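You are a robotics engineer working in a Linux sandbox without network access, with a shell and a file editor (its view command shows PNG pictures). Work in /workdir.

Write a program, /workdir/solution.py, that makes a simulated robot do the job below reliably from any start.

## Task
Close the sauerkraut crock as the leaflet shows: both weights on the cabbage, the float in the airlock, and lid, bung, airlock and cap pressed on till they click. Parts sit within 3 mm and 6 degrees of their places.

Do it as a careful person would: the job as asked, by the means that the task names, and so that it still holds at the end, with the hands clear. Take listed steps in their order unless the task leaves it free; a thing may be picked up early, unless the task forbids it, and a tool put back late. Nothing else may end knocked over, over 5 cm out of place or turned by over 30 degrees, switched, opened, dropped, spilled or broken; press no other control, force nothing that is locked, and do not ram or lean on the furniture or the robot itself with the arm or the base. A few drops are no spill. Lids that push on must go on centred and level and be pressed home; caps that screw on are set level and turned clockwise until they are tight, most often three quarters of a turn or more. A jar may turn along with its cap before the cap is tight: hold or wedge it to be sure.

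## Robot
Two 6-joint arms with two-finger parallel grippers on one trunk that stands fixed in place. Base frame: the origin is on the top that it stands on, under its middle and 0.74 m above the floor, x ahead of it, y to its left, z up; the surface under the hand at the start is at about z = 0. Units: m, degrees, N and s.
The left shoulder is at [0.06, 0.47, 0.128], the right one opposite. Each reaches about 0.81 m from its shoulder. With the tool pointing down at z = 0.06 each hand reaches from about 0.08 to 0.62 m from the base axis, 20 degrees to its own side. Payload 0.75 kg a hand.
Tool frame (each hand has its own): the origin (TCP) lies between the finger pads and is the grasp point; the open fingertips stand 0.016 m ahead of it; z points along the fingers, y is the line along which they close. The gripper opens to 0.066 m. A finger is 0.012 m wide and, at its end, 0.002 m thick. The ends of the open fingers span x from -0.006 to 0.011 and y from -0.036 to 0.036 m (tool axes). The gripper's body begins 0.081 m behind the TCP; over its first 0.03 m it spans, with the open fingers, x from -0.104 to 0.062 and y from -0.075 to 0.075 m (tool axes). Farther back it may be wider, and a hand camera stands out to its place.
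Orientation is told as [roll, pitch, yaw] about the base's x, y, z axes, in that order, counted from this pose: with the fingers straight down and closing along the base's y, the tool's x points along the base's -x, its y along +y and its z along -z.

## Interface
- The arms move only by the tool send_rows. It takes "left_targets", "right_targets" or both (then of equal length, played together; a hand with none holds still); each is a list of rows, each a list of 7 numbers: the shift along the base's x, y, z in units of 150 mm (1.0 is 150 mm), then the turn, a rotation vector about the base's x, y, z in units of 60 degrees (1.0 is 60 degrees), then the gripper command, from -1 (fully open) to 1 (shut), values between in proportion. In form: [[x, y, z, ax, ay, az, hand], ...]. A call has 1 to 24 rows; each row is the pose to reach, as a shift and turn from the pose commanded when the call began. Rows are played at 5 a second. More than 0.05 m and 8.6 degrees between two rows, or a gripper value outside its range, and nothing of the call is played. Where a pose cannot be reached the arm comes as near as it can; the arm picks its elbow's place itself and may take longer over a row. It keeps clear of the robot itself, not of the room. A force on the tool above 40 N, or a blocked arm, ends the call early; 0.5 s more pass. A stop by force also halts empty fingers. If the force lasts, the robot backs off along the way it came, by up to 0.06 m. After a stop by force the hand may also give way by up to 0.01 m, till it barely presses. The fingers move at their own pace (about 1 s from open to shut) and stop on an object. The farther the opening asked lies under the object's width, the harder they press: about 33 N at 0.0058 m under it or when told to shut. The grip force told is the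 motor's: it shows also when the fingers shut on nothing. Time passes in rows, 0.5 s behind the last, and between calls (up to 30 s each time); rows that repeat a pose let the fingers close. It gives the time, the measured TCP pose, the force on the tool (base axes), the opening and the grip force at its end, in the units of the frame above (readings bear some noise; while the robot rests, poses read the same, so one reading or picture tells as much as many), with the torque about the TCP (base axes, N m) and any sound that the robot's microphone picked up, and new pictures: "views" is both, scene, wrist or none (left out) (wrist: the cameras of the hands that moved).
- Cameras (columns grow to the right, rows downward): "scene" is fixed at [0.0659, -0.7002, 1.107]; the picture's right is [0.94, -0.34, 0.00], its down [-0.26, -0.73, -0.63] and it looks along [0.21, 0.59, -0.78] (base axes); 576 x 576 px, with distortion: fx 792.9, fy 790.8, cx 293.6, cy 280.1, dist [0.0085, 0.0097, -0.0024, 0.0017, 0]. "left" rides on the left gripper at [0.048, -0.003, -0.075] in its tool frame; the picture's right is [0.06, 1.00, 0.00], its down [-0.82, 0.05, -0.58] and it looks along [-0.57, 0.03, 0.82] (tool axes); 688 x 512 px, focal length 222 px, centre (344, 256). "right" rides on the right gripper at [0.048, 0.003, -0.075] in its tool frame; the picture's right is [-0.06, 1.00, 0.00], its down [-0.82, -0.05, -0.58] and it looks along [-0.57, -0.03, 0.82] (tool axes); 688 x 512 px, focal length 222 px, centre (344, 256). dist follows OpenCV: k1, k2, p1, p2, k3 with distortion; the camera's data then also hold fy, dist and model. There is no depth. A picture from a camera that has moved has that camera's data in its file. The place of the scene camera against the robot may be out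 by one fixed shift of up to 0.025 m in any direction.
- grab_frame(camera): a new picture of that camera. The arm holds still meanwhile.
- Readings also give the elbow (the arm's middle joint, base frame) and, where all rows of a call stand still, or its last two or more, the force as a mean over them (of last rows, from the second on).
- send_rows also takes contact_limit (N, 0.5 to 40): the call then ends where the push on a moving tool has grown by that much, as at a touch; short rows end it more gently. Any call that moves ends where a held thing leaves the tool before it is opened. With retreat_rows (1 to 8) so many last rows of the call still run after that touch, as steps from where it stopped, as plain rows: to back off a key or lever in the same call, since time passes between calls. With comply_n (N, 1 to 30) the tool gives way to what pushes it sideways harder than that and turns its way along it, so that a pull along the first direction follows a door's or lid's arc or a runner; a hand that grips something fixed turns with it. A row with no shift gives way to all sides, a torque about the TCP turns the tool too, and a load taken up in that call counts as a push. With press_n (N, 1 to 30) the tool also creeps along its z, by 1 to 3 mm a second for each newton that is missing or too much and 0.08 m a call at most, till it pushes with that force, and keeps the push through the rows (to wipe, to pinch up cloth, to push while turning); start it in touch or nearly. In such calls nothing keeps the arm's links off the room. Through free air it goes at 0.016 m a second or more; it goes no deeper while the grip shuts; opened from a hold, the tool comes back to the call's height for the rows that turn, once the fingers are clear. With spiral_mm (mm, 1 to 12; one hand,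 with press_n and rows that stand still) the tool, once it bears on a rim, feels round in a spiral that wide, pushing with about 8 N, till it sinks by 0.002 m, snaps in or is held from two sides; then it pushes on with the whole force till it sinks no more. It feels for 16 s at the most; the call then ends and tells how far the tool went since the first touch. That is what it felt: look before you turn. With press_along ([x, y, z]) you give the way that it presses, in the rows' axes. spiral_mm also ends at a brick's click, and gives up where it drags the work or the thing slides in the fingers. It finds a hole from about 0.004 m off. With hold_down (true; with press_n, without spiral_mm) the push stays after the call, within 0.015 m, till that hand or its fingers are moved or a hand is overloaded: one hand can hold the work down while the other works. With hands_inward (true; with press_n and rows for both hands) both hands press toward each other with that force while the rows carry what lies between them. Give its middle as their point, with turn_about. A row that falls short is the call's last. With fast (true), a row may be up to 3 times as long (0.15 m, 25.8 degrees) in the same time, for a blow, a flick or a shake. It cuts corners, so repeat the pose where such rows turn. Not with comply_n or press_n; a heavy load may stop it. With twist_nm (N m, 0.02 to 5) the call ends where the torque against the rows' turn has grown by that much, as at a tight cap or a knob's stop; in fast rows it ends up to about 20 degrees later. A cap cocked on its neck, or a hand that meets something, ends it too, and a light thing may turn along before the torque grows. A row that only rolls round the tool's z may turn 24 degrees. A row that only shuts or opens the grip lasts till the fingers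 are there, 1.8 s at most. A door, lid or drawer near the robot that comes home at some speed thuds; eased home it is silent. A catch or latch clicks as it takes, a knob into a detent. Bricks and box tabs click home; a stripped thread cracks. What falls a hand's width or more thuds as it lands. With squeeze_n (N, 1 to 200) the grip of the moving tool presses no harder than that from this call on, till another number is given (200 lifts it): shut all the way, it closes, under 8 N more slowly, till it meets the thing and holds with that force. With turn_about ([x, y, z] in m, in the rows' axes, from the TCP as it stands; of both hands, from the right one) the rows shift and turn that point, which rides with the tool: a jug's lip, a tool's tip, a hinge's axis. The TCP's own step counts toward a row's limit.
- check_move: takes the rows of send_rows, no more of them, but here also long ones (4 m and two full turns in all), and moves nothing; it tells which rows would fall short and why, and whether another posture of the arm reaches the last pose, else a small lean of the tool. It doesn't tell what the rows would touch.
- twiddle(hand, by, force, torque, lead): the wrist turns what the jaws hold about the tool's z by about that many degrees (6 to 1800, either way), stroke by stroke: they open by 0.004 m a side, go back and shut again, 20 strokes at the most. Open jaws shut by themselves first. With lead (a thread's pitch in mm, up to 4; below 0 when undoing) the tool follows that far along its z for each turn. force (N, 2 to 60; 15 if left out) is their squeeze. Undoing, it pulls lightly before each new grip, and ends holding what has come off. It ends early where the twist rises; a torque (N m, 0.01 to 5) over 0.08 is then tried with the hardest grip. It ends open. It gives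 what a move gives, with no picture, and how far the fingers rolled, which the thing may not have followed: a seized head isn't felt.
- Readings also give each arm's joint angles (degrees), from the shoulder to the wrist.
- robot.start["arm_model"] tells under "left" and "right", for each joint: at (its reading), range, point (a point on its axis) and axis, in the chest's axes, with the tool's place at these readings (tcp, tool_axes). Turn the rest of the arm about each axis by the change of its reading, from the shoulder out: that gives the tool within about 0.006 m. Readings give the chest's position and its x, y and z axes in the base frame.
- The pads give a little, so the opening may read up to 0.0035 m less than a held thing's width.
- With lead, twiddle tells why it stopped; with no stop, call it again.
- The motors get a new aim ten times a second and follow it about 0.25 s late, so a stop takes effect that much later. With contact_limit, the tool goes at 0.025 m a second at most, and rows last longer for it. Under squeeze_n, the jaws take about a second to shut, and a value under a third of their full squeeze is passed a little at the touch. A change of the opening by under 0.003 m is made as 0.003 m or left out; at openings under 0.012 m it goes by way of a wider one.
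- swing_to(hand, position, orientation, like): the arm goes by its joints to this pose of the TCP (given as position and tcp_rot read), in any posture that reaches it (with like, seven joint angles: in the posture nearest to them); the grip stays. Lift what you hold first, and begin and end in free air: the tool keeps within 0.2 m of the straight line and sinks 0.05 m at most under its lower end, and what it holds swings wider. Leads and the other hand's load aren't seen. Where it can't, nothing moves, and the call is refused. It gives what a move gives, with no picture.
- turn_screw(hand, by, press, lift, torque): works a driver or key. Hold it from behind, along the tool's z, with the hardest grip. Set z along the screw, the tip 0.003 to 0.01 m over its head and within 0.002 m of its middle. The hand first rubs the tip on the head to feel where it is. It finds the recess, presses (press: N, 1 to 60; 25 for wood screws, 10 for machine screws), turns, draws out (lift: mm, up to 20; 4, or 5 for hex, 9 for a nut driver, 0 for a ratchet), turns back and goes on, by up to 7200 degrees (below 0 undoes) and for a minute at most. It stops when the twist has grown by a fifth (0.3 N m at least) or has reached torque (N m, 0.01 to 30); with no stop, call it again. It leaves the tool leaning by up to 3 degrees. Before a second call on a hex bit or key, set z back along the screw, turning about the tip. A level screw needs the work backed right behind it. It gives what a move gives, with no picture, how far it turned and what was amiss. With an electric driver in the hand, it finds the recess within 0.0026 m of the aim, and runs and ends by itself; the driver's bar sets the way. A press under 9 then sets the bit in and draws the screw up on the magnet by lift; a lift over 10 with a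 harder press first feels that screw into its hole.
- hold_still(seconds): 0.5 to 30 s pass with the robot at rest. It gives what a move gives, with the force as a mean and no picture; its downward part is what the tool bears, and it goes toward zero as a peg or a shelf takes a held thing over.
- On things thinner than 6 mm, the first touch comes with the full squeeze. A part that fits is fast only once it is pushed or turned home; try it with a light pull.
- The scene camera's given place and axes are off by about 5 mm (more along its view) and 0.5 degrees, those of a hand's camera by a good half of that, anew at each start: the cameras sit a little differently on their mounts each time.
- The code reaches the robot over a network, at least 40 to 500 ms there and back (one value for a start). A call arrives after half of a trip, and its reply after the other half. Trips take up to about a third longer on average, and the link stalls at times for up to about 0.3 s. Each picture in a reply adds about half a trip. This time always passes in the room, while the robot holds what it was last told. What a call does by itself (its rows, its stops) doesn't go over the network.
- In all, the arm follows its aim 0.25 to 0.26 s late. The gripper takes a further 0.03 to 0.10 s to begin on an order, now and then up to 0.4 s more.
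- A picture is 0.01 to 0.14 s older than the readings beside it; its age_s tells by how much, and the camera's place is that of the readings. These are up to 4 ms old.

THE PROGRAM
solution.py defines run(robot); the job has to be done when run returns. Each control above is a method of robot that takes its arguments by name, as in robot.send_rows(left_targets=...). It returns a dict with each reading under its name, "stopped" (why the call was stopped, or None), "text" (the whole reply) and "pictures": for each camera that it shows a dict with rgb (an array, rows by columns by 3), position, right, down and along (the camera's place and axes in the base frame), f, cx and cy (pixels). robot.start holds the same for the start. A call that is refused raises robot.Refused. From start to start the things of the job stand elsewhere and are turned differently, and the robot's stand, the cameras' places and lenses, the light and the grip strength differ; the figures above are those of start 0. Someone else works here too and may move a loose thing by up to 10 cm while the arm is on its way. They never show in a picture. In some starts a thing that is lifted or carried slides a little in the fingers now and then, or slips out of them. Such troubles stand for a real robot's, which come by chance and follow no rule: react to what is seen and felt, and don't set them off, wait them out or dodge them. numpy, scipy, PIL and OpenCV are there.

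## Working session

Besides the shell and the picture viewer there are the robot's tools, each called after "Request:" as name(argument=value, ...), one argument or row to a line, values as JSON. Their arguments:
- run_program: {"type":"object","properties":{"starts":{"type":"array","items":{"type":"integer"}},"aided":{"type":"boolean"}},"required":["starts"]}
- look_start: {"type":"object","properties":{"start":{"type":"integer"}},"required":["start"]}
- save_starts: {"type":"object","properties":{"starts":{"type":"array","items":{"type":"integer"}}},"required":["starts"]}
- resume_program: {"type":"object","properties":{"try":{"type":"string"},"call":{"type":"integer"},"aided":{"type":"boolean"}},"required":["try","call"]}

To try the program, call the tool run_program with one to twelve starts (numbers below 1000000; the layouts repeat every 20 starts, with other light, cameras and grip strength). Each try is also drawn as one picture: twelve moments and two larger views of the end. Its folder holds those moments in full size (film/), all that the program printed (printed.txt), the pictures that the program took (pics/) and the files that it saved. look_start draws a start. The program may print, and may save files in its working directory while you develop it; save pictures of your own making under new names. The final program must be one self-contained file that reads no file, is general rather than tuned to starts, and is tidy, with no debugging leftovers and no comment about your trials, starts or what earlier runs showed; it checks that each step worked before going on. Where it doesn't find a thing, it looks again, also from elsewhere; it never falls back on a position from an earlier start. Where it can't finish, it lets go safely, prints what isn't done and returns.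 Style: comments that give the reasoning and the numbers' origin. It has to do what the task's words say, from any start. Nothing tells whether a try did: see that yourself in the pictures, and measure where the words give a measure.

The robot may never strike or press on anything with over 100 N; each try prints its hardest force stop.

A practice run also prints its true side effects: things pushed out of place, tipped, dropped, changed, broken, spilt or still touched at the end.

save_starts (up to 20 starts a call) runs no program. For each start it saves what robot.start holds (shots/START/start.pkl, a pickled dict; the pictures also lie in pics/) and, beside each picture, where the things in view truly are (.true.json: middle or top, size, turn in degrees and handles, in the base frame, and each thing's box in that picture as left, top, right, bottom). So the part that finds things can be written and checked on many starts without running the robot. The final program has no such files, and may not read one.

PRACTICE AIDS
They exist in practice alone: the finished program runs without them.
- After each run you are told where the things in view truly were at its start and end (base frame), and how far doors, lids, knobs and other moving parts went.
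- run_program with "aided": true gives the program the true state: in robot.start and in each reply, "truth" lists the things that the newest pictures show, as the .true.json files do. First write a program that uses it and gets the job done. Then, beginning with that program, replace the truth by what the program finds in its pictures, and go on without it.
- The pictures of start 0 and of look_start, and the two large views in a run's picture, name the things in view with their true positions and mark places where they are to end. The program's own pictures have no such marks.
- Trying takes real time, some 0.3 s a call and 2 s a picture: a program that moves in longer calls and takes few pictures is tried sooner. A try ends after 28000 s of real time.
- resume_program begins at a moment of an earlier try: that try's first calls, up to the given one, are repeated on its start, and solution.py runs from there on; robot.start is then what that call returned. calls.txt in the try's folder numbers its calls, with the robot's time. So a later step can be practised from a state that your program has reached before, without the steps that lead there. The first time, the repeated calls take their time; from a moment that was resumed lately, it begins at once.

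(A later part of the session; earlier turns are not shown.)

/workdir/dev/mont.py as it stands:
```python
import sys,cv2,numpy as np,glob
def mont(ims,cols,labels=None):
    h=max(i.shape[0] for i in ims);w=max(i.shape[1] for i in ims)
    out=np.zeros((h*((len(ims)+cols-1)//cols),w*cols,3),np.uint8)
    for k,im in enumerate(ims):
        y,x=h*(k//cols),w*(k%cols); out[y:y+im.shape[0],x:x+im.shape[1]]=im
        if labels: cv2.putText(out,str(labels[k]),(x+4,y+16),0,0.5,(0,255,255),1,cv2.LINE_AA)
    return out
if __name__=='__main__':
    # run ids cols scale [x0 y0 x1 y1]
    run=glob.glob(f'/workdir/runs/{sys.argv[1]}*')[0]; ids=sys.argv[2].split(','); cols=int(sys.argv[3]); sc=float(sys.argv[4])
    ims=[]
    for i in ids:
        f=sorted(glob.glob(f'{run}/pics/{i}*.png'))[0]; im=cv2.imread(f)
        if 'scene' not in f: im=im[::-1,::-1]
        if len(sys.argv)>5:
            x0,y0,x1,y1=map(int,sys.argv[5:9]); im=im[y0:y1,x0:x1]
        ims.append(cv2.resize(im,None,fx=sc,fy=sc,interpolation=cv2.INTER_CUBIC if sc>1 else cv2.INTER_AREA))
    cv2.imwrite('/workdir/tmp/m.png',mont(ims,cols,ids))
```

```bash
cd /workdir; cat dev/y33.py; ls dev/src* | head -60; grep -n "^def \|^class \|^    def " solution.py
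```

```text
# evidence: the last close look at the open crock, at the uncapped airlock, and at the cap
import glob,json,cv2,numpy as np
from mont import mont
from sol import *
C={720:(0.341,0.085),721:(0.27,-0.017),722:(0.193,0.019),723:(0.178,0.088),724:(0.33,0.027),725:(0.214,-0.028),726:(0.197,-0.115),727:(0.25,-0.009),728:(0.384,0.287),729:(0.342,0.058),
730:(0.266,0.075),731:(0.31,-0.018),732:(0.292,-0.023),733:(0.22,-0.06),734:(0.182,-0.097),735:(0.32,0.044),736:(0.308,-0.076),737:(0.478,-0.013),738:(0.414,0.117),739:(0.359,-0.086)}
ims=[[],[],[]];labs=[[],[],[]]
def crop(v,im,c,z,R):
    p,d=v.project(np.array([[*c,z]]));r=v.focal*R/d[0]
    M=np.array([[-130/r,0,130+130/r*p[0,0]],[0,-130/r,130+130/r*p[0,1]]])
    return cv2.warpAffine(im,M,(260,260),flags=cv2.INTER_CUBIC)
def frac(im,kind,rad):
    b,g,r=np.moveaxis(np.log(cv2.GaussianBlur(im.astype(np.float32),(0,0),1.5)+4),-1,0)
    yy,xx=np.mgrid[:260,:260];m=np.hypot(xx-130,yy-130)<rad
    return {'clay':(r-g>.33)&(r-g<.7)&(g-b<.55),'amber':(g-b>.9)&(r-g<.6),'red':r-g>.7}[kind][m].mean()
for s,c in C.items():
    rows=[]
    for f in sorted(glob.glob(f'/workdir/runs/07[34]_start{s}/pics/*.png')):
        if 'scene' in f: continue
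        j=json.load(open(f[:-4]+'.json'));im=cv2.imread(f);j['rgb']=im[...,::-1]
        v=View(f[:-4].split('_')[-1],j,.066);t=v.read_tool[:3,3]
        if norm(t[:2]-c)<.06: rows.append((int(f.split('/')[-1][:3]),v,im))
    w=[x for x in [(n,crop(v,im,c,.118,.085)) for n,v,im in rows if v.read_tool[2,3]<.2] if frac(x[1],'clay',70)>.5]
    a=[x for x in [(n,crop(v,im,c,.22,.04)) for n,v,im in rows] if frac(x[1],'amber',70)>.12 and frac(x[1],'red',100)<.02]
    n,v,im=rows[-1]
    for k,x in enumerate([w[-1] if w else None,a[-1] if a else None,(n,crop(v,im,c,.22,.05))]):
        x=x or (0,np.zeros((260,260,3),np.uint8))
        ims[k].append(x[1] if k==0 else cv2.resize(x[1],(195,195),interpolation=cv2.INTER_AREA));labs[k].append(f'{s}:{x[0]}')
cv2.imwrite('/workdir/tmp/m.png',mont(ims[0],5,labs[0]));cv2.imwrite('/workdir/tmp/m2.png',mont(ims[1]+ims[2],8,labs[1]+labs[2]))
dev/src:
10_geometry.py
20_shapes.py
30_vision.py
40_world.py
50_arm.py
60_plan.py
70_job.py

dev/src_v1:
10_geometry.py
20_shapes.py
30_vision.py
40_world.py
50_arm.py
60_plan.py
70_job.py

dev/src_v10:
10_geometry.py
20_shapes.py
30_vision.py
40_world.py
50_arm.py
60_plan.py
70_job.py

dev/src_v11:
10_geometry.py
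20_shapes.py
30_vision.py
40_world.py
50_arm.py
60_plan.py
70_job.py

dev/src_v12:
10_geometry.py
20_shapes.py
30_vision.py
40_world.py
50_arm.py
60_plan.py
70_job.py

dev/src_v13:
10_geometry.py
20_shapes.py
30_vision.py
40_world.py
50_arm.py
60_plan.py
70_job.py

dev/src_v2:
10_geometry.py
20_shapes.py
30_vision.py
40_world.py
50_arm.py
31:def shift(offset):
38:def turn(axis, angle):
49:def from_twist(twist):
56:def to_twist(pose):
60:def between(start, end):
67:def nudged(pose, twist):
74:def carry(pose, points):
79:def raised(pose, height):
83:def axes_pose(axes, position):
91:def lean_of(pose):
122:def links(side, q):
134:def forward(side, q):
138:def jacobian(side, q, point):
147:def inverse(side, tool, longest=FULL_REACH):
164:def aimed(position, heading, lean):
176:def on_fingers(points, gap):
186:def hand_balls(gap):
200:def arm_balls(side, q, gap):
215:def arc(radius, height, start=0.0, end=2 * np.pi):
224:def segment(start, end):
232:def joined(curves):
236:def box_distance(*beyond):
242:class Turned:
249:    def __init__(self, name, colour, tubes, rings, barrels):
258:    def edges(self, eye):
267:    def distance(self, points):
273:    def topped(self, other, height):
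285:class Domed(Turned):
288:    def edges(self, eye):
295:class HalfDisc:
302:    def __init__(self):
313:    def edges(self, eye):
320:    def distance(self, points):
330:class Fingers:
337:    def __init__(self, gap):
341:    def edges(self, eye):
362:def resting(shape, tipped):
378:def lies(pose):
382:def upturned(pose):
386:def end_for_end(pose, pivot):
391:def yaw_of(pose):
396:def levelled(shape, pose, rests):
429:class View:
432:    def __init__(self, side, picture, gap):
446:    def mask_robot(self, centres, radii):
455:    def project(self, points, pose=np.eye(4)):
460:    def rays(self, pixels):
464:    def on_level(self, pixels, height):
469:    def sample(self, layer, pixels, outside):
478:    def shades(self):
484:    def coloured(self, colour):
492:    def silhouette(self, pieces, pose):
501:    def hidden(self, points, things):
514:    def visible_edges(self, shape, pose, others):
528:    def in_sight(self, shape, pose, others):
532:    def profiles(self, pixels, tangents, reach):
543:    def nearest_edges(self, pixels, tangents, reach):
554:    def best_slide(self, pixels, tangents, reach):
566:def belief(pose, frame, shifts, turns):
577:def fit(view, shape, guess, prior, others=(), slide=0):
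612:def painted(view, shape, pose):
620:def centred(view, shape, pose, pixel, height):
629:def stem_evidence(view, pose):
637:def overlap(first, second):
641:def on_table(points):
646:def detect(view, shape, rests, others, slack):
718:def convincing(result):
722:class Part:
725:    def __init__(self, shape, pose, spread):
729:    def restart(self, pose, spread):
736:    def middle(self):
740:class World:
741:    def __init__(self):
754:    def flange(self, side, q):
758:    def camera(self, side, q):
761:    def tool(self, side, q):
765:    def joints(self, side, tool):
771:    def balls(self, side, q, gap):
774:    def levers(self, side, q, pose):
785:    def solve(self):
816:    def calibrated(self, side):
821:    def doubt(self, side, q, part):
827:    def add(self, part):
832:    def remove(self, part):
839:    def move(self, part, pose, spread):
844:    def record(self, view, part, result):
852:    def aim(self, view):
857:    def find_fingers(self, view):
869:    def learn_tint(self, view):
880:    def things(self, view, but=None):
884:    def track(self, view, part, spread=None):
898:    def update(self, view, parts):
908:    def check_stem(self, views, part):
917:    def discover(self, views, shape, rests, askew=False):
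948:    def map_table(self, views):
983:    def find_walls(self, shades):
992:    def room_at(self, points):
1002:class Setback(Exception):
1020:def dead_band(q):
1028:def length_of(twist):
1033:def densely(path, step):
1039:class Arm:
1040:    def __init__(self, robot, world, side):
1052:    def read(self, reply):
1061:    def tool(self):
1064:    def sag(self, q):
1069:    def send(self, aims, **options):
1090:    def off_walls(self, path):
1097:    def follow(self, path, pace=1.0, rest=1):
1117:    def glide(self, tool, pace=0.3):
1124:    def rise(self, height):
1127:    def levers(self, spot):
1130:    def lower(self, tool, spot, within=MM, step=7 * MM):
1160:    def press(self, spot, travel, shove=False):
1183:    def set_gap(self, gap, squeeze=FULL_SQUEEZE):
1211:def spins_of(shape):
1215:def across(shape, lowest):
1239:class Planner:
1240:    def __init__(self, world, arms):
1244:    def other(self, arm):
1247:    def parked(self, arm):
1252:    def room_for(self, points, but=()):
1262:    def clearance(self, arm, q, gap, other_q, but=()):
1273:    def effort(self, arm, tools, gap, but=()):
1294:    def efforts(self, part, pose, hold, gap):
1304:    def plans(self, part, hold, goals):
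1314:    def spare_places(self, part):
1329:    def relay(self, part, goals):
1345:    def route(self, arm, end):
1401:class Missing(Setback):
1406:    def __init__(self, part, why="doesn't show where it was", gone=False, views=()):
1411:class Job:
1412:    def __init__(self, robot):
1431:    def view_of(self, arm, picture):
1444:    def picture(self, arm):
1447:    def pictures_from(self, arm, poses):
1460:    def look_round(self, arm):
1470:    def look_over(self, arm, place):
1477:    def survey(self):
1513:    def search(self, shape, rests, last, gone=False, views=()):
1544:    def find_crock(self):
1551:    def relocate(self, part, pose):
1561:    def refit_load(self, arm, view):
1580:    def look(self, arm, *wanted):
1600:    def travel(self, arm, q):
1607:    def go_to(self, arm, tool):
1611:    def away(self, arm):
1614:    def park(self, arm):
1620:    def take(self, plan):
1645:    def best_goal(self, arm, goals, drop=6 * MM):
1656:    def let_go(self, arm, pose, spread, slack=RELEASE):
1668:    def set_aside(self, arm, places):
1681:    def on_axis(self, height):
1684:    def goals_for(self, step):
1692:    def loose(self, shape):
1695:    def sits(self, part, step, within):
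1703:    def clicks(self):
1706:    def clicked(self, step):
1710:    def plan_for(self, step):
1722:    def vantage(self, arm, hover):
1734:    def wrong_end(self, arm):
1740:    def insert(self, arm, step, goal):
1800:    def approach(self, gap, height, but):
1816:    def push_home(self, part, step):
1832:    def fasten(self, part, step):
1842:    def find_float(self, view, step):
1849:    def find_all(self, step):
1867:    def fetch(self, step):
1882:    def attempt(self, step, tries):
1912:    def recover(self, setback):
1928:    def persist(self, action, done, limit):
1945:    def withdraw(self):
1953:    def work(self):
1968:def run(robot):
```

```bash
cd /workdir; cmp solution.py dev/final_v13.py && echo same; ls runs | tail -12; cat runs/075_start748/printed.txt; ls runs/075_start748; sed -n 1375,1969p solution.py
```

```text
same
S08
S09
S10
S11
S12
S13
S14
S15
S16
S17
S18
S19
Setback: the left arm was stopped: stopped in row 4 (left hand): the held thing left the tool; the commanded pose is now the measured one
Setback: the left arm was stopped: stopped in row 7 (left hand): the held thing left the tool; the commanded pose is now the measured one
The crock is closed.
calls.txt
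film
film.png
pics
printed.txt
solution.py
# The fingers don't fit into the airlock, so they let the float go with their tips 5 mm over its rim.
# For a part that has to click, push is the gap and the height at which the fingertips can press on it:
# beside the lid's collar, around the bung's hole, just inside the airlock's rim, on top of the cap.
Step = namedtuple("Step", "shape mouth release seat push")
STEPS = [Step(shape, *np.multiply(heights, MM), push and tuple(np.multiply(push, MM))) for shape, heights, push in [
    (WEIGHT, (135, 98, 98), None), (WEIGHT, (135, 98, 98), None), (LID, (135, 127, 127), (66, 147)),
    (BUNG, (163, 149, 149), (22, 175)), (CUP, (175, 153, 153), (18, 222)), (FLOAT, (230, 209, 189), None),
    (CAP, (230, 217, 217), (12, 233))]]
LID_STEP, LID_TOP, TUBE_TOP = STEPS[2], 147 * MM, 222 * MM
# Where a mouth may truly be, along and across the camera's view, the likeliest place first:
# a picture tells the distance least well.
PROBES = np.array(sorted(itertools.product(np.arange(-4, 4.1, 0.25), repeat=2),
                         key=lambda probe: np.hypot(probe[0], 1.4 * probe[1]))) * MM
# The play of the tightest fit, the cap's on the airlock; this many goes cover 3 mm all round.
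PLAY, GOES = 1.3 * MM, 12
# Poses of the left hand for a look round, as (x, y, z, heading, lean); the right hand's
# are their mirror images.  They cover the table and turn every wrist joint.
SURVEY = [(0.27, 0.21, 0.28, -15, 12), (0.38, 0.2, 0.27, -125, 0), (0.22, 0.1, 0.28, 35, -10),
          (0.36, 0.22, 0.27, 110, 8), (0.34, 0.3, 0.28, -95, 20)]
CLEAR_HEIGHT = 0.28  # with the TCP this high the fingers are over the closed crock
# A plan that costs more than this has the arm at a limit or the hand close to something.
AWKWARD = 10
# How many moves a step may take, and how often the same setback may come.
ATTEMPTS, REPEATS = 24, 5


class Missing(Setback):
    """A part has to be looked for afresh.  It is gone if the fingers have felt that it isn't there.

    The search begins with the views given: from afar a small part looks much the same standing and lying."""

    def __init__(self, part, why="doesn't show where it was", gone=False, views=()):
        super().__init__(f"the {part.shape.name} {why}")
        self.part, self.gone, self.views = part, gone, views


class Job:
    def __init__(self, robot):
        self.robot = robot
        self.world = World()
        self.arms = [Arm(robot, self.world, side) for side in SIDES]
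        self.planner = Planner(self.world, self.arms)
        # Until the crock is seen, its pose only says where a search begins: in the middle of the arms' reach.
        self.crock = Part(CROCK, shift(0.35 * X), FOUND)  # its shape grows by all that has clicked onto it
        self.fitted = []  # the parts of the steps that are done
        self.last_seen = {}  # for a missing shape: its last pose, whether it is gone, and views of that place
        self.rounds = Counter()  # how often each arm has looked round
        self.view = None  # the latest
        self.drift = np.zeros(3)  # how far from where it is believed to be that view shows the crock's top
        self.overview = [self.view_of(arm, robot.start["pictures"][arm.side]) for arm in self.arms]
        self.chosen = None  # the pose that the part in hand was taken for
        self.earlier_clicks = 0  # those that aren't the present part's
        self.setback = None  # the last one, until the hands are clear of it

    # -- looking ------------------------------------------------------------

    def view_of(self, arm, picture):
        view = View(arm.side, picture, arm.gap)
        arm.q = view.q
        arm.offsets.append(between(arm.reading, view.read_tool))
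        if self.world.seat_support[arm.side] < 0.95 and arm.grip == -1 and not arm.load:
            self.world.find_fingers(view)
        self.world.aim(view)
        other = self.planner.other(arm)
        view.mask_robot(*self.world.balls(other.side, other.q, other.gap))
        view.carried = [(each.load.shape, each.tool @ each.in_hand) for each in self.arms if each.load]
        self.view = view
        return view

    def picture(self, arm):
        return self.view_of(arm, self.robot.grab_frame(camera=arm.side)["pictures"][arm.side])

    def pictures_from(self, arm, poses):
        """A picture from each pose, or from a little above it where something tall is in the way."""
        views = []
        for pose in poses:
            tools = shift(np.outer(np.arange(0.03 if arm.load else 0, 0.1, 0.01), Z)) @ pose
            q = np.clip(self.world.joints(arm.side, tools)[0], Q_LOW, Q_HIGH)
            room = self.planner.clearance(arm, q, arm.gap, self.planner.parked(self.planner.other(arm)))
            free = (room > 5 * MM) & (self.planner.room_for(tools[:, :3, 3]) > HOVER)
            if free.any():
                self.go_to(arm, tools[free.argmax()])
                views.append(self.picture(arm))
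        return views

    def look_round(self, arm):
        """Pictures of the whole table, from other places each time; the arm ends parked."""
        out, rounds = np.sign(SHOULDER[arm.side][1]), self.rounds[arm]
        self.rounds[arm] += 1
        aside = shift(carry(turn(2, 100 * DEG * rounds), 0.04 * X * min(rounds, 1)))
        views = self.pictures_from(arm, [aside @ aimed([x, out * y, z], out * heading * DEG, lean * DEG)
                                         for x, y, z, heading, lean in SURVEY])
        self.park(arm)
        return views + [self.picture(arm)]

    def look_over(self, arm, place):
        """Pictures of a place and its surroundings, with the fingers hiding a different side in each."""
        way = (place - SHOULDER[arm.side])[:2]
        position = np.r_[SHOULDER[arm.side][:2] + way * np.clip(norm(way), 0.3, 0.42) / norm(way), 0.28]
        pose = aimed(position, np.arctan2(way[1], way[0]), np.clip(2 * (norm(way) - 0.4), 0, 0.5))
        return self.pictures_from(arm, pose @ turn(2, np.array([-50, 50]) * DEG))

    def survey(self):
        """Find the parts, calibrate both arms on them and map the rest of the table.

        Called again, it starts afresh with more pictures from the arms that are still in doubt."""
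        world, views = self.world, self.overview
        for arm in self.arms:
            self.park(arm)
        for arm in self.arms:
            if not world.calibrated(arm.side):
                # A close view of the crock ties an arm to the other one most surely.
                views += self.look_over(arm, self.crock.middle) if self.crock in world.parts else []
                views += self.look_round(arm)
        world.parts.clear()
        world.solve()
        for view in views:
            world.learn_tint(view)
        # The big parts come first: with the arms calibrated on them the small ones are told more surely.
        for shape in (CROCK, LID, WEIGHT, WEIGHT, CAP, BUNG, FLOAT, CUP):
            for place in world.discover(views, shape, RESTS[shape][:1])[:1]:
                part = world.add(Part(shape, levelled(shape, place[0][2].pose, RESTS[shape]), FOUND))
                for merit, view, result in place:
                    # Poor matches, and those that have the part the other way round, would spoil the rest.
                    if merit > 1.5 and length_of(between(part.pose, result.pose))[1] < 30 * DEG:
                        world.record(view, part, result)
                world.solve()
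                if shape is CUP:
                    world.check_stem(views, part)
        # Now that all is known roughly, each sighting is made again from a close guess.
        for view in views:
            world.aim(view)
            for part in world.parts:
                part.sightings = [sighting for sighting in part.sightings if sighting[1] is not view.q]
            world.update(view, world.parts)
        world.map_table(views)
        self.crock = next((part for part in world.parts if part.shape is CROCK), self.crock)

    def search(self, shape, rests, last, gone=False, views=()):
        """Find a part afresh: in these views and around the pose in which it was last seen, then all over the table.

        It may rest in one of the given ways or, after a fall, askew on something else."""
        world, views, near = self.world, list(views), last[:3, 3]
        arms = sorted(self.arms, key=lambda arm: norm(near - SHOULDER[arm.side]) + bool(arm.load))
        for thorough, arm in itertools.product((False, True), arms):
            views += self.look_round(arm) if thorough else self.look_over(arm, near)
            finds = [(place[0][0] - 0.1 * askew, askew, place[0][2].pose) for askew in (False, True)
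                     for place in world.discover(views, shape, rests, askew)[:1]]
            # It may also be just where it was, and have been hidden or badly lit.
            prior = belief(last, shift(near), *NUDGED)
            stayed = [fit(view, shape, last, prior, world.things(view), 4) for view in views if not gone]
            finds += [(1 + result.support, False, result.pose) for result in filter(convincing, stayed)]
            merit, askew, pose = max(finds, key=lambda find: find[0], default=(0, False, None))
            # A doubtful match will do only when the whole table has shown nothing better.
            if merit > (1.5 if thorough and arm is arms[1] else 1.7):
                part = Part(shape, pose, ASKEW) if askew else Part(shape, levelled(shape, pose, rests), FOUND)
                world.add(part)
                if shape is CUP and lies(part.pose):
                    world.check_stem(views, part)
                for view in views:
                    world.aim(view)
                    world.update(view, [part])
                # A look-alike or a picture of the part doesn't stay in place from one view to the next.
                if len(part.sightings) > 1:
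                    world.map_table(views)
                    return part
                world.remove(part)
        raise Setback(f"the {shape.name} is nowhere to be seen")

    def find_crock(self):
        """Once the lid is on, the crock is known by that."""
        shape, height = (LID, LID_STEP.seat) if len(self.fitted) > 2 else (CROCK, 0.0)
        found = self.search(shape, [raised(RESTS[shape][0], height)], self.on_axis(height))
        self.world.remove(found)
        self.relocate(self.world.add(self.crock), found.pose)

    def relocate(self, part, pose):
        """Believe a part to be at a new pose.  What lies in the crock goes with it."""
        if not part.level:
            return self.world.move(part, pose, ASKEW)
        pose = levelled(part.shape, pose, [part.anchor])
        if part is self.crock:
            for inside in set(self.fitted) & set(self.world.parts):
                self.relocate(inside, shift((pose - part.pose)[:3, 3]) @ inside.pose)
        self.world.move(part, pose, NUDGED)

    def refit_load(self, arm, view):
        """See how the part lies in the fingers now: it may have slid down or swung between the pads."""
        if arm.gap < arm.width / 2:
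            raise Setback(f"the {arm.load.shape.name} slipped out of the fingers")
        shape, held, pad = arm.load.shape, view.tool @ arm.in_hand, view.tool @ shift(PAD)
        best = fit(view, shape, held, belief(held, pad, MM, 0.3 * DEG), [], 3)
        # Some other pose nearly always fits a little better, so a slide has to be clearly more likely.
        merit = best.support + 0.15 if best else 0
        for sunk, swung in itertools.product((0, 3, 7, 12), (0, -8, 8)) if merit < 1 else []:
            guess = raised(pad @ turn(1, swung * DEG) @ inv(pad) @ held, -sunk * MM)
            prior = belief(guess, pad, np.array([2, 1, 2]) * MM, np.array([1, 3, 2]) * DEG)
            result, rarity = fit(view, shape, guess, prior, [], 12), 0.003 * sunk + 0.01 * abs(swung)
            if result and result.support - rarity > merit:
                best, merit = result, result.support - rarity
        # The black bung may hardly show against the fingers; then it is taken to lie as it did.
        if best and best.support > 0.4:
            arm.in_hand = inv(view.tool) @ best.pose
            view.carried = [(shape, best.pose)]

    def look(self, arm, *wanted):
        """Take a picture and bring everything in it up to date.  The wanted parts have to show."""
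        world, view = self.world, self.picture(arm)
        if arm.load:
            self.refit_load(arm, view)
        for part in wanted:
            here, nearby = world.track(view, part), world.track(view, part, NUDGED if part.level else ASKEW)
            if nearby and nearby.support > (here.support + 0.08 if here else 0):
                self.relocate(part, nearby.pose)
        results = world.update(view, world.parts)
        # The calibration leaves half a millimetre unexplained, but much the same in nearby postures.
        seen, top = results.get(self.crock) and world.track(view, self.crock), Z * self.crock.shape.height
        self.drift = (carry(seen.pose, top) - carry(self.crock.pose, top)) * [1, 1, 0] if seen else np.zeros(3)
        for part in wanted:
            if not results[part]:
                raise Missing(part, views=[view])
        return view

    # -- moving -------------------------------------------------------------

    def travel(self, arm, q):
        try:
            arm.follow(self.planner.route(arm, q), pace=0.8 if arm.load else 1.0, rest=2)
        except Setback:
            self.planner.shunned.append(self.world.tool(arm.side, q))
            raise

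    def go_to(self, arm, tool):
        self.park(self.planner.other(arm))
        self.travel(arm, np.clip(self.world.joints(arm.side, tool)[0], Q_LOW, Q_HIGH))

    def away(self, arm):
        return abs(arm.q - self.planner.parked(arm)).max() > 6 * DEG

    def park(self, arm):
        if self.away(arm):
            self.travel(arm, self.planner.parked(arm))

    # -- handling -----------------------------------------------------------

    def take(self, plan):
        arm, part, hold = plan.arm, plan.part, plan.hold
        arm.set_gap(hold.opening)
        self.go_to(arm, raised(part.pose @ plan.grasp, HOVER))
        view = self.look(arm, part)
        if part.shape is CUP and lies(part.pose) and self.world.check_stem([view], part):
            raise Setback("the airlock lies the other way round")
        arm.glide(raised(part.pose @ plan.grasp, 0.6 * HOVER))
        self.look(arm, part)
        short = arm.lower(part.pose @ plan.grasp, PAD, step=9 * MM)
        if short > 3 * MM:
            if part.middle[2] > CABBAGE:
< truncated lines 281-352 >
...clicks(self):
        return sum(arm.clicks for arm in self.arms)

    def clicked(self, step):
        """Whether this step's part has been heard to take, and not to pop off again."""
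        return bool(step.push) and self.clicks() > self.earlier_clicks

    def plan_for(self, step):
        goals, parts = self.goals_for(step), self.loose(step.shape)
        # One that lies amiss in the crock is in the way of the other.
        parts = [part for part in parts if part.middle[2] > CABBAGE][:1] or parts
        options = [self.planner.plans(part, HOLDS[step.shape], goals) for part in parts]
        if len(options) == 2:
            # The turn of the first weight has to suit the second too.
            costs = np.minimum([[plan.cost for plan in plans] for plans in options], 2 * AWKWARD)
            totals = 1.01 * costs + np.roll(costs[::-1], len(goals) // 2, axis=1)
            return sum(options, [])[totals.argmin()]
        return min(options[0], key=lambda plan: plan.cost)

    def vantage(self, arm, hover):
        """A pose beside this one from which the crock shows past the lid.  The hand tilts only if it has to."""
        ways, tilts = np.tile(SPINS[::3, :3, 0], (3, 1)), np.repeat([0, -25 * DEG, 25 * DEG], len(SPINS[::3]))
        tools = shift(0.18 * ways + np.outer(abs(np.sin(tilts)), Z) * LID.radius) @ hover @ turn(1, tilts)
        room = self.planner.room_for(carry(tools @ arm.in_hand, np.vstack(LID.pieces))).min(-1)
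        costs = self.planner.effort(arm, tools, arm.gap) + 10 * abs(tilts) + 100 * (room < 0.025)
        view = copy.copy(self.view)
        for index, tool in enumerate(tools):
            view.tool, view.pose = tool, tool @ self.world.seat[arm.side]
            costs[index] += 2000 / (1 + view.in_sight(CROCK, self.crock.pose, [(LID, tool @ arm.in_hand)]))
        return tools[costs.argmin()] if np.isfinite(costs.min()) else hover

    def wrong_end(self, arm):
        """Note that the load's closed end is down, and return the setback that this is."""
        arm.in_hand = end_for_end(arm.in_hand, arm.load.shape.middle)
        arm.load.pose = arm.tool @ arm.in_hand
        return Setback(f"the {arm.load.shape.name} is upside down")

    def insert(self, arm, step, goal):
        """Bring the load over its seat, lower it in and, if it is a push fit, press it home."""
        part, release = arm.load, goal[2, 3] - self.crock.pose[2, 3]
        self.earlier_clicks = self.clicks()

        def over(height, aside=np.zeros(3)):
            """The tool's pose with the load at this height, and this far off the crock's axis."""
            return shift(aside) @ self.on_axis(height) @ turn(2, yaw_of(goal)) @ inv(arm.in_hand)

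        wanted = [self.crock]
        if step.shape is LID:
            # The lid hides the crock once it is over it, so the last look at the crock is from beside it.
            self.go_to(arm, self.vantage(arm, over(step.mouth + 0.045)))
            self.look(arm, wanted.pop())
        self.go_to(arm, over(step.mouth + 0.04))
        self.look(arm, *wanted)
        # A weight passes the rim a little towards the crock's middle, where it has room to spare.
        inset = -2 * MM * goal[:3, 1] * (step.shape is WEIGHT)
        entered = max(release + 2.5 * MM, step.mouth - 0.012)
        sideways = arm.tool[:3, 1] * [1, 1, 0]
        probes = inset + PROBES @ [np.cross(sideways, Z), sideways]
        for _ in range(GOES):
            arm.lower(over(step.mouth + 7 * MM, probes[0]), arm.in_hand[:3, 3], step=9 * MM)
            self.look(arm, *wanted)
            foot = arm.in_hand[:3, 3]
            # A joint that breaks loose can throw the hand 3 mm off, so it lines up again just over the mouth.
            arm.lower(over(step.mouth + 2.5 * MM, probes[0]), foot, within=0.6 * MM + norm(inset) / 2)
            height = entered + arm.lower(over(entered, probes[0]), foot)
            if height < step.mouth - 3 * MM:
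                break
            # It has caught on an edge.  That rules out where it has truly been, not where it was aimed.
            caught = carry(arm.tool, foot) - carry(over(height), foot)
            probes = probes[norm(probes - caught, axis=1) > PLAY]
            arm.rise(0.025)
        else:
            if step.shape is CAP:
                raise self.wrong_end(arm)
            raise Setback(f"the {step.shape.name} keeps catching on an edge")
        # A loose part that has met something is pushed no further.
        if step.push or height < entered + 3 * MM:
            height = release + arm.lower(over(release, probes[0] - inset), foot, within=2 * MM if step.push else MM)
        short = height - release
        if step.shape is FLOAT and short > 4 * MM and abs(height - TUBE_TOP) < 5 * MM:
            raise self.wrong_end(arm)  # only the open end goes over the airlock's inner tube
        # A weight that has slid in the fingers seems a little short; on top of the other it would be 15 mm short.
        if short > 9 * MM and not step.push:
            raise Setback(f"the {step.shape.name} doesn't go all the way in")
        seat = self.on_axis(step.seat) @ turn(2, yaw_of(goal))
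        if step.push:
            if not self.clicked(step):
                arm.set_gap(0)
                arm.press(PAD, short + 4 * MM)
            # The pads may have slid down past the part's edge; only wide open are they sure to clear it.
            self.let_go(arm, seat, ASKEW, OPEN_GAP - arm.width)
        else:
            # The float falls out of a crack; any wider, the fingers could wedge in the airlock's mouth.
            self.let_go(arm, seat, NUDGED, CRACK if step.shape is FLOAT else RELEASE)
        # A fit may take, or come apart again, as the fingers leave it; so it counts only now.
        self.look(arm, self.fasten(part, step) if self.clicked(step) else part)

    def approach(self, gap, height, but):
        """Bring a hand 4 cm over where its fingertips, this far apart, would be around the crock's axis.

        Returns the arm, the tool's pose against the axis, and the spot of the tool that is lowest."""
        leans = np.arange(-40, 41, 10) * DEG
        # A leaning finger bears with a corner of its end.
        spots = FINGER_MIDDLE + FINGER_TIP * Z + np.outer(np.sign(leans) * PAD_ASIDE, X)
        grips = SPINS[:, None] @ aimed(np.zeros(3), 0, leans) @ shift(-spots)
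        costs = np.array([self.planner.effort(arm, self.on_axis(height) @ grips, gap, but) for arm in self.arms])
        if not np.isfinite(costs.min()):
            raise Setback("neither hand can come down over the crock")
        side, spin, lean = np.unravel_index(costs.argmin(), costs.shape)
        self.arms[side].set_gap(OPEN_GAP)
        self.go_to(self.arms[side], self.on_axis(height + 0.04) @ grips[spin, lean])
        return self.arms[side], grips[spin, lean], spots[lean]

    def push_home(self, part, step):
        """Press on a part with the fingertips, which can push harder than the pads can hold."""
        gap, height = step.push
        arm, grip, spot = self.approach(gap, height, [self.crock, part])
        # From above, the lid hides the crock.
        self.look(arm, *([part] if step.shape is LID else [self.crock, part]))
        arm.set_gap(gap)
        short = arm.lower(self.on_axis(height) @ grip, spot)
        if not self.clicked(step) and short < 0.01:
            arm.press(spot, short + 6 * MM, shove=True)
        arm.rise(0.045)
        arm.set_gap(OPEN_GAP)
        if not self.clicked(step):
            raise Setback(f"the {step.shape.name} doesn't click")
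        self.look(arm, self.fasten(part, step))

    def fasten(self, part, step):
        """Make a part that has clicked one with the crock, which is returned.  What it covers can be forgotten."""
        self.fitted.append(part)
        self.earlier_clicks = self.clicks()
        for each in [each for each in self.world.parts if each is self.crock or each in self.fitted]:
            self.world.remove(each)
        self.crock.shape = self.crock.shape.topped(part.shape, step.seat)
        self.crock.restart(levelled(self.crock.shape, self.crock.pose, [np.eye(4)]), NUDGED)
        return self.world.add(self.crock)

    def find_float(self, view, step):
        """Whether a close view shows the float in its place in the airlock; if so, it is known again."""
        seat = self.on_axis(step.seat)
        result = fit(view, FLOAT, seat, belief(seat, seat, *NUDGED), self.world.things(view), 4)
        # The empty airlock's own edges can match over half of the float's outline.
        return convincing(result) and result.support > 0.7 and self.world.add(Part(FLOAT, result.pose, NUDGED))

    def find_all(self, step):
        """Make sure that the crock and the parts for this step are known."""
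        if self.crock not in self.world.parts:
            self.find_crock()
        held = sum(bool(arm.load) for arm in self.arms)
        while len(self.loose(step.shape)) + held < STEPS[len(self.fitted):].count(step):
            last, gone, views = self.last_seen.get(step.shape, (self.on_axis(step.seat), True, []))
            if not step.push and not held and norm((last - self.crock.pose)[:2, 3]) < CROCK.radius:
                # It may have dropped right in, where the walls hide it from all but a close view.
                views = [self.look(self.approach(OPEN_GAP, step.mouth + 0.02, [self.crock])[0], self.crock)]
                if step.shape is FLOAT and self.find_float(views[0], step):
                    break
            floor = step.seat if step.shape in (WEIGHT, LID) else LID_TOP
            rests = [raised(rest, height) for height in (0, floor) for rest in RESTS[step.shape]
                     if not (upturned(rest) and step.shape in ALIKE_AT_BOTH_ENDS)]
            rests += [raised(resting(step.shape, UPRIGHT), height) for height in (step.seat, step.mouth)]
            self.search(step.shape, rests, last, gone, views)

    def fetch(self, step):
        """Take a part for this step; or, where that is awkward, first lay it somewhere better."""
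        goals, plan = self.goals_for(step), self.plan_for(step)
        relay = self.planner.relay(plan.part, goals) if plan.cost > AWKWARD else plan
        if not np.isfinite(min(plan.cost, relay.cost)):
            # More pictures may show that there is room after all.
            raise Missing(plan.part, "lies where neither hand can take it to its place")
        if relay.cost < plan.cost:
            self.take(relay)
            self.look(relay.arm)
            self.set_aside(relay.arm, [relay.goal])
        else:
            self.take(plan)
            self.chosen = plan.goal

    def attempt(self, step, tries):
        """Get one move further with a step, from whatever state things are in."""
        self.find_all(step)
        arm = next((arm for arm in self.arms if arm.load), None)
        if arm:
            self.look(arm)
            goals = [self.chosen] if step.shape is WEIGHT and not self.fitted else self.goals_for(step)
            goal = self.best_goal(arm, goals, min(6 * MM, step.mouth - step.release - 6 * MM))
            tries["insert"] += 1
            # After two goes in vain, a fresh grip may do better.
            if goal is None or tries["insert"] > 2:
                return self.set_aside(arm, self.planner.spare_places(arm.load))
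            return self.insert(arm, step, goal)
        tries["insert"] = 0
        for part in self.loose(step.shape):
            # A weight is laid again if it is near the task's 3 mm.  The others are centred by what they sit in.
            if self.sits(part, step, 2.6 * MM if step.shape is WEIGHT else 6 * MM):
                if not step.push:
                    return self.fitted.append(part)
                if self.clicked(step):
                    return self.fasten(part, step)
                if tries["push"] < 2:
                    tries["push"] += 1
                    return self.push_home(part, step)
            if step.shape is CAP and self.sits(part, step._replace(seat=step.mouth), 5 * MM):
                # Only with its closed end down can the cap rest level on the airlock's rim.
                self.world.move(part, end_for_end(part.pose, CAP.middle), NUDGED)
        tries["push"] = 0
        return self.fetch(step)

    def recover(self, setback):
        """Note what is missing, and get the hands clear of what went wrong."""
        if isinstance(setback, Missing) and setback.part in self.world.parts:
            self.last_seen[setback.part.shape] = setback.part.pose, setback.gone, setback.views
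            self.world.remove(setback.part)
        for arm in filter(self.away, self.arms):
            self.planner.shunned.append(arm.tool)
            arm.send([arm.aim] * 3)
            if arm.load and arm.gap < arm.width / 2:
                self.last_seen[arm.load.shape], arm.load = (arm.tool @ arm.in_hand, True, []), None
            if not arm.load and arm.grip == 1:
                arm.set_gap(arm.gap + RELEASE)
            arm.rise(np.clip(CLEAR_HEIGHT - arm.tool[2, 3], 0, 0.04))
            if not arm.load:
                arm.set_gap(OPEN_GAP)

    def persist(self, action, done, limit):
        """Repeat an action, recovering from its setbacks, until it is done or clearly in vain."""
        setbacks = Counter()
        for _ in range(limit):
            if done() or max(setbacks.values(), default=0) > REPEATS:
                break
            try:
                if self.setback:
                    self.recover(self.setback)
                self.setback = None
                action()
            except (Setback, ValueError) as setback:  # the latter from a fit that has run away
                print(f"Setback: {setback}")
                setbacks[str(setback)] += 1
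                self.setback = setback
        return done()

    def withdraw(self):
        """Lay down what is still held, and park both hands."""
        for arm in self.arms:
            if arm.load:
                self.set_aside(arm, self.planner.spare_places(arm.load))
        for arm in self.arms:
            self.park(arm)

    def work(self):
        self.persist(self.survey, lambda: all(map(self.world.calibrated, SIDES)), 3)
        for number, step in enumerate(STEPS):
            tries = Counter()
            if not self.persist(lambda: self.attempt(step, tries), lambda: len(self.fitted) > number, ATTEMPTS):
                break
        clear = self.persist(self.withdraw, lambda: not any(arm.load or self.away(arm) for arm in self.arms), 4)
        undone = [f"the {step.shape.name} isn't in its place" for step in STEPS[len(self.fitted):]]
        if self.clicks() < sum(bool(step.push) for step in STEPS[:len(self.fitted)]):
            undone.append("a part that had clicked has come off again")
        if not clear:
            undone.append("the hands aren't empty and clear")
        print(f"Not done: {'; '.join(undone)}." if undone else "The crock is closed.")


def run(robot):
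    Job(robot).work()
```

```bash
cd /workdir/dev; 
sed -e "s#^C={720.*#C={740:(0.341,0.085),741:(0.27,-0.017),742:(0.193,0.019),743:(0.178,0.088),744:(0.33,0.027),745:(0.214,-0.028),746:(0.197,-0.115),747:(0.25,-0.009),748:(0.383,0.287),749:(0.342,0.058)}#" -e "/^730:/d" -e "s#07\[34\]#075#" -e "s#,8,labs\[1\]#,5,labs[1]#" y33.py > y35.py; timeout 500 python y35.py; cat sol.py | head
```

```text
"""Close a sauerkraut crock: two weights, then lid, bung, airlock, float and cap.

Both hand cameras first look over the table.  Models of the parts are fitted to
the pictures, which finds the parts and calibrates the arms on them.  Each part
is then taken by the hand that suits it best, measured in the fingers against
the crock, and lowered into place.  A push fit counts as done when it has
clicked, a loose part when it is seen to lie in its place.  After any setback
(a part that was moved, has slipped or doesn't click) the hands are drawn clear
and the step goes on from the state that things are then found in.
"""
```

```bash
cd /workdir; sed -n 1628,1703p solution.py; sed -n 405,428p solution.py
```

```text
        self.look(arm, part)
        short = arm.lower(part.pose @ plan.grasp, PAD, step=9 * MM)
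        if short > 3 * MM:
            if part.middle[2] > CABBAGE:
                # Nothing else is up there, so the part itself must lie higher than it seemed, and so askew.
                self.world.move(part, raised(part.pose, short / 2), ASKEW)
            raise Setback(f"the fingers met something beside the {part.shape.name}")
        arm.set_gap(0, hold.squeeze)
        if not 0.65 * hold.width < arm.gap < hold.width + 5 * MM:
            raise Missing(part, "isn't between the fingers as expected", gone=arm.gap < 2 * MM)
        # The pads draw the part to their middle, but it still stands on its floor.
        view = self.picture(arm)
        drawn = self.world.track(view, part, NUDGED if part.level else ASKEW)
        arm.load, arm.width, arm.in_hand = part, hold.width, inv(view.tool) @ (drawn.pose if drawn else part.pose)
        self.world.remove(part)
        arm.rise(HOVER)

    def best_goal(self, arm, goals, drop=6 * MM):
        """Of these poses for the load, and their turns about its axis, the one that the arm reaches best.

        A part that is held lower down than planned has to be let go higher up, by this drop at the most."""
        goals = (np.asarray(goals)[:, None] @ spins_of(arm.load.shape)).reshape(-1, 4, 4)
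        for lift in np.arange(0, drop + MM, 2 * MM):
            costs = self.planner.effort(arm, raised(goals, lift) @ inv(arm.in_hand), arm.gap + RELEASE)
            if np.isfinite(costs.min()):
                return raised(goals[costs.argmin()], lift)
        return None

    def let_go(self, arm, pose, spread, slack=RELEASE):
        """Leave the load at about this pose: open the fingers by the slack, rise clear, and open them wide."""
        arm.load.restart(pose, spread)
        self.world.add(arm.load)
        arm.load = None
        arm.set_gap(arm.width + slack)
        if arm.gap < arm.width + slack - 2 * MM:
            # They have opened against something, and would pull it up with them.
            arm.set_gap(arm.gap - CRACK)
        arm.rise(0.045)
        arm.set_gap(OPEN_GAP)

    def set_aside(self, arm, places):
        part, shape, goal = arm.load, arm.load.shape, self.best_goal(arm, places)
        if goal is None:
            raise Setback(f"there is no place to lay the {shape.name} down")
        self.go_to(arm, raised(goal, 0.03) @ inv(arm.in_hand))
        self.look(arm)
        if arm.lower(goal @ inv(arm.in_hand), carry(arm.in_hand, shape.middle), within=4 * MM, step=9 * MM) > 5 * MM:
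            raise Setback(f"the {shape.name} met something on its way down to the table")
        self.let_go(arm, levelled(shape, arm.tool @ arm.in_hand, RESTS[shape]), NUDGED)
        self.look(arm, part)

    # -- the leaflet's steps --------------------------------------------------

    def on_axis(self, height):
        return shift(carry(self.crock.pose, Z * height) + self.drift)

    def goals_for(self, step):
        """The poses in which to let the part go.  The first weight may be turned any way; the second faces it."""
        if step.shape is not WEIGHT:
            return [self.on_axis(step.release)]
        if self.fitted:
            return [self.on_axis(step.release) @ turn(2, yaw_of(self.fitted[0].pose) + np.pi)]
        return self.on_axis(step.release) @ SPINS

    def loose(self, shape):
        return [part for part in self.world.parts if part.shape is shape and part not in self.fitted]

    def sits(self, part, step, within):
        """Whether a part lies within this distance of its place, and within the task's 6 degrees less a margin."""
        facing = step.shape is WEIGHT and self.fitted and part is not self.fitted[0]
        yaw = yaw_of(self.fitted[0].pose) + np.pi if facing else yaw_of(part.pose)
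        miss = between(part.pose @ shift(part.shape.middle),
                       self.on_axis(step.seat) @ turn(2, yaw) @ shift(part.shape.middle))
        return (length_of(miss) < [within, 5 * DEG]).all()

    def clicks(self):
# ---------------------------------------------------------------------------
# Seeing.  Colour proposes a part; its model's edges, fitted to the picture,
# tell whether it is one and where it is, to a fraction of a pixel.
# ---------------------------------------------------------------------------
# Colours as ranges of log(R/G), log(G/B) and log brightness, each less the
# table's, which takes out the camera's colour cast and exposure.
COLOURS = {"table": ((-0.045, 0.055), (-0.075, 0.08), (-0.75, 0.45)),
           "green": ((-0.25, -0.055), (0.0, 0.5), (-0.7, 1)),
           "wood": ((0.055, 0.17), (0.07, 0.45), (-0.6, 1)),
           "clay": ((0.17, 0.46), (-0.05, 0.42), (-1.6, 0.3)),
           "amber": ((0.05, 0.5), (0.5, 4), (-1.5, 1)),
           "red": ((0.42, 3), (-0.5, 0.45), (-2, 0.5)),
           "black": ((-0.3, 0.1), (-0.5, 0.1), (-4, -0.62)),
           "pale": ((-0.4, -0.04), (-0.6, -0.07), (-0.45, 1.5))}
# The outline of a finger and its carriage, as (x, outwards from the pad, z).
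FINGER_HULL = [(-0.002, 0, 0.0165), (0.0098, 0, 0.0165), (0.0155, 0.0145, -0.015), (-0.029, 0.007, -0.06),
               (0.031, 0.006, -0.057), (0.031, 0.027, -0.055), (-0.025, 0.007, -0.082), (-0.025, 0.03, -0.082),
               (0.02, 0.007, -0.074), (0.02, 0.03, -0.074)]

# pose is the best guess; unbiased is what the picture alone says, as sure as its
# information matrix; support is the share of the edge points in sight (seen) that fit.
Fit = namedtuple("Fit", "pose unbiased information support seen")
```

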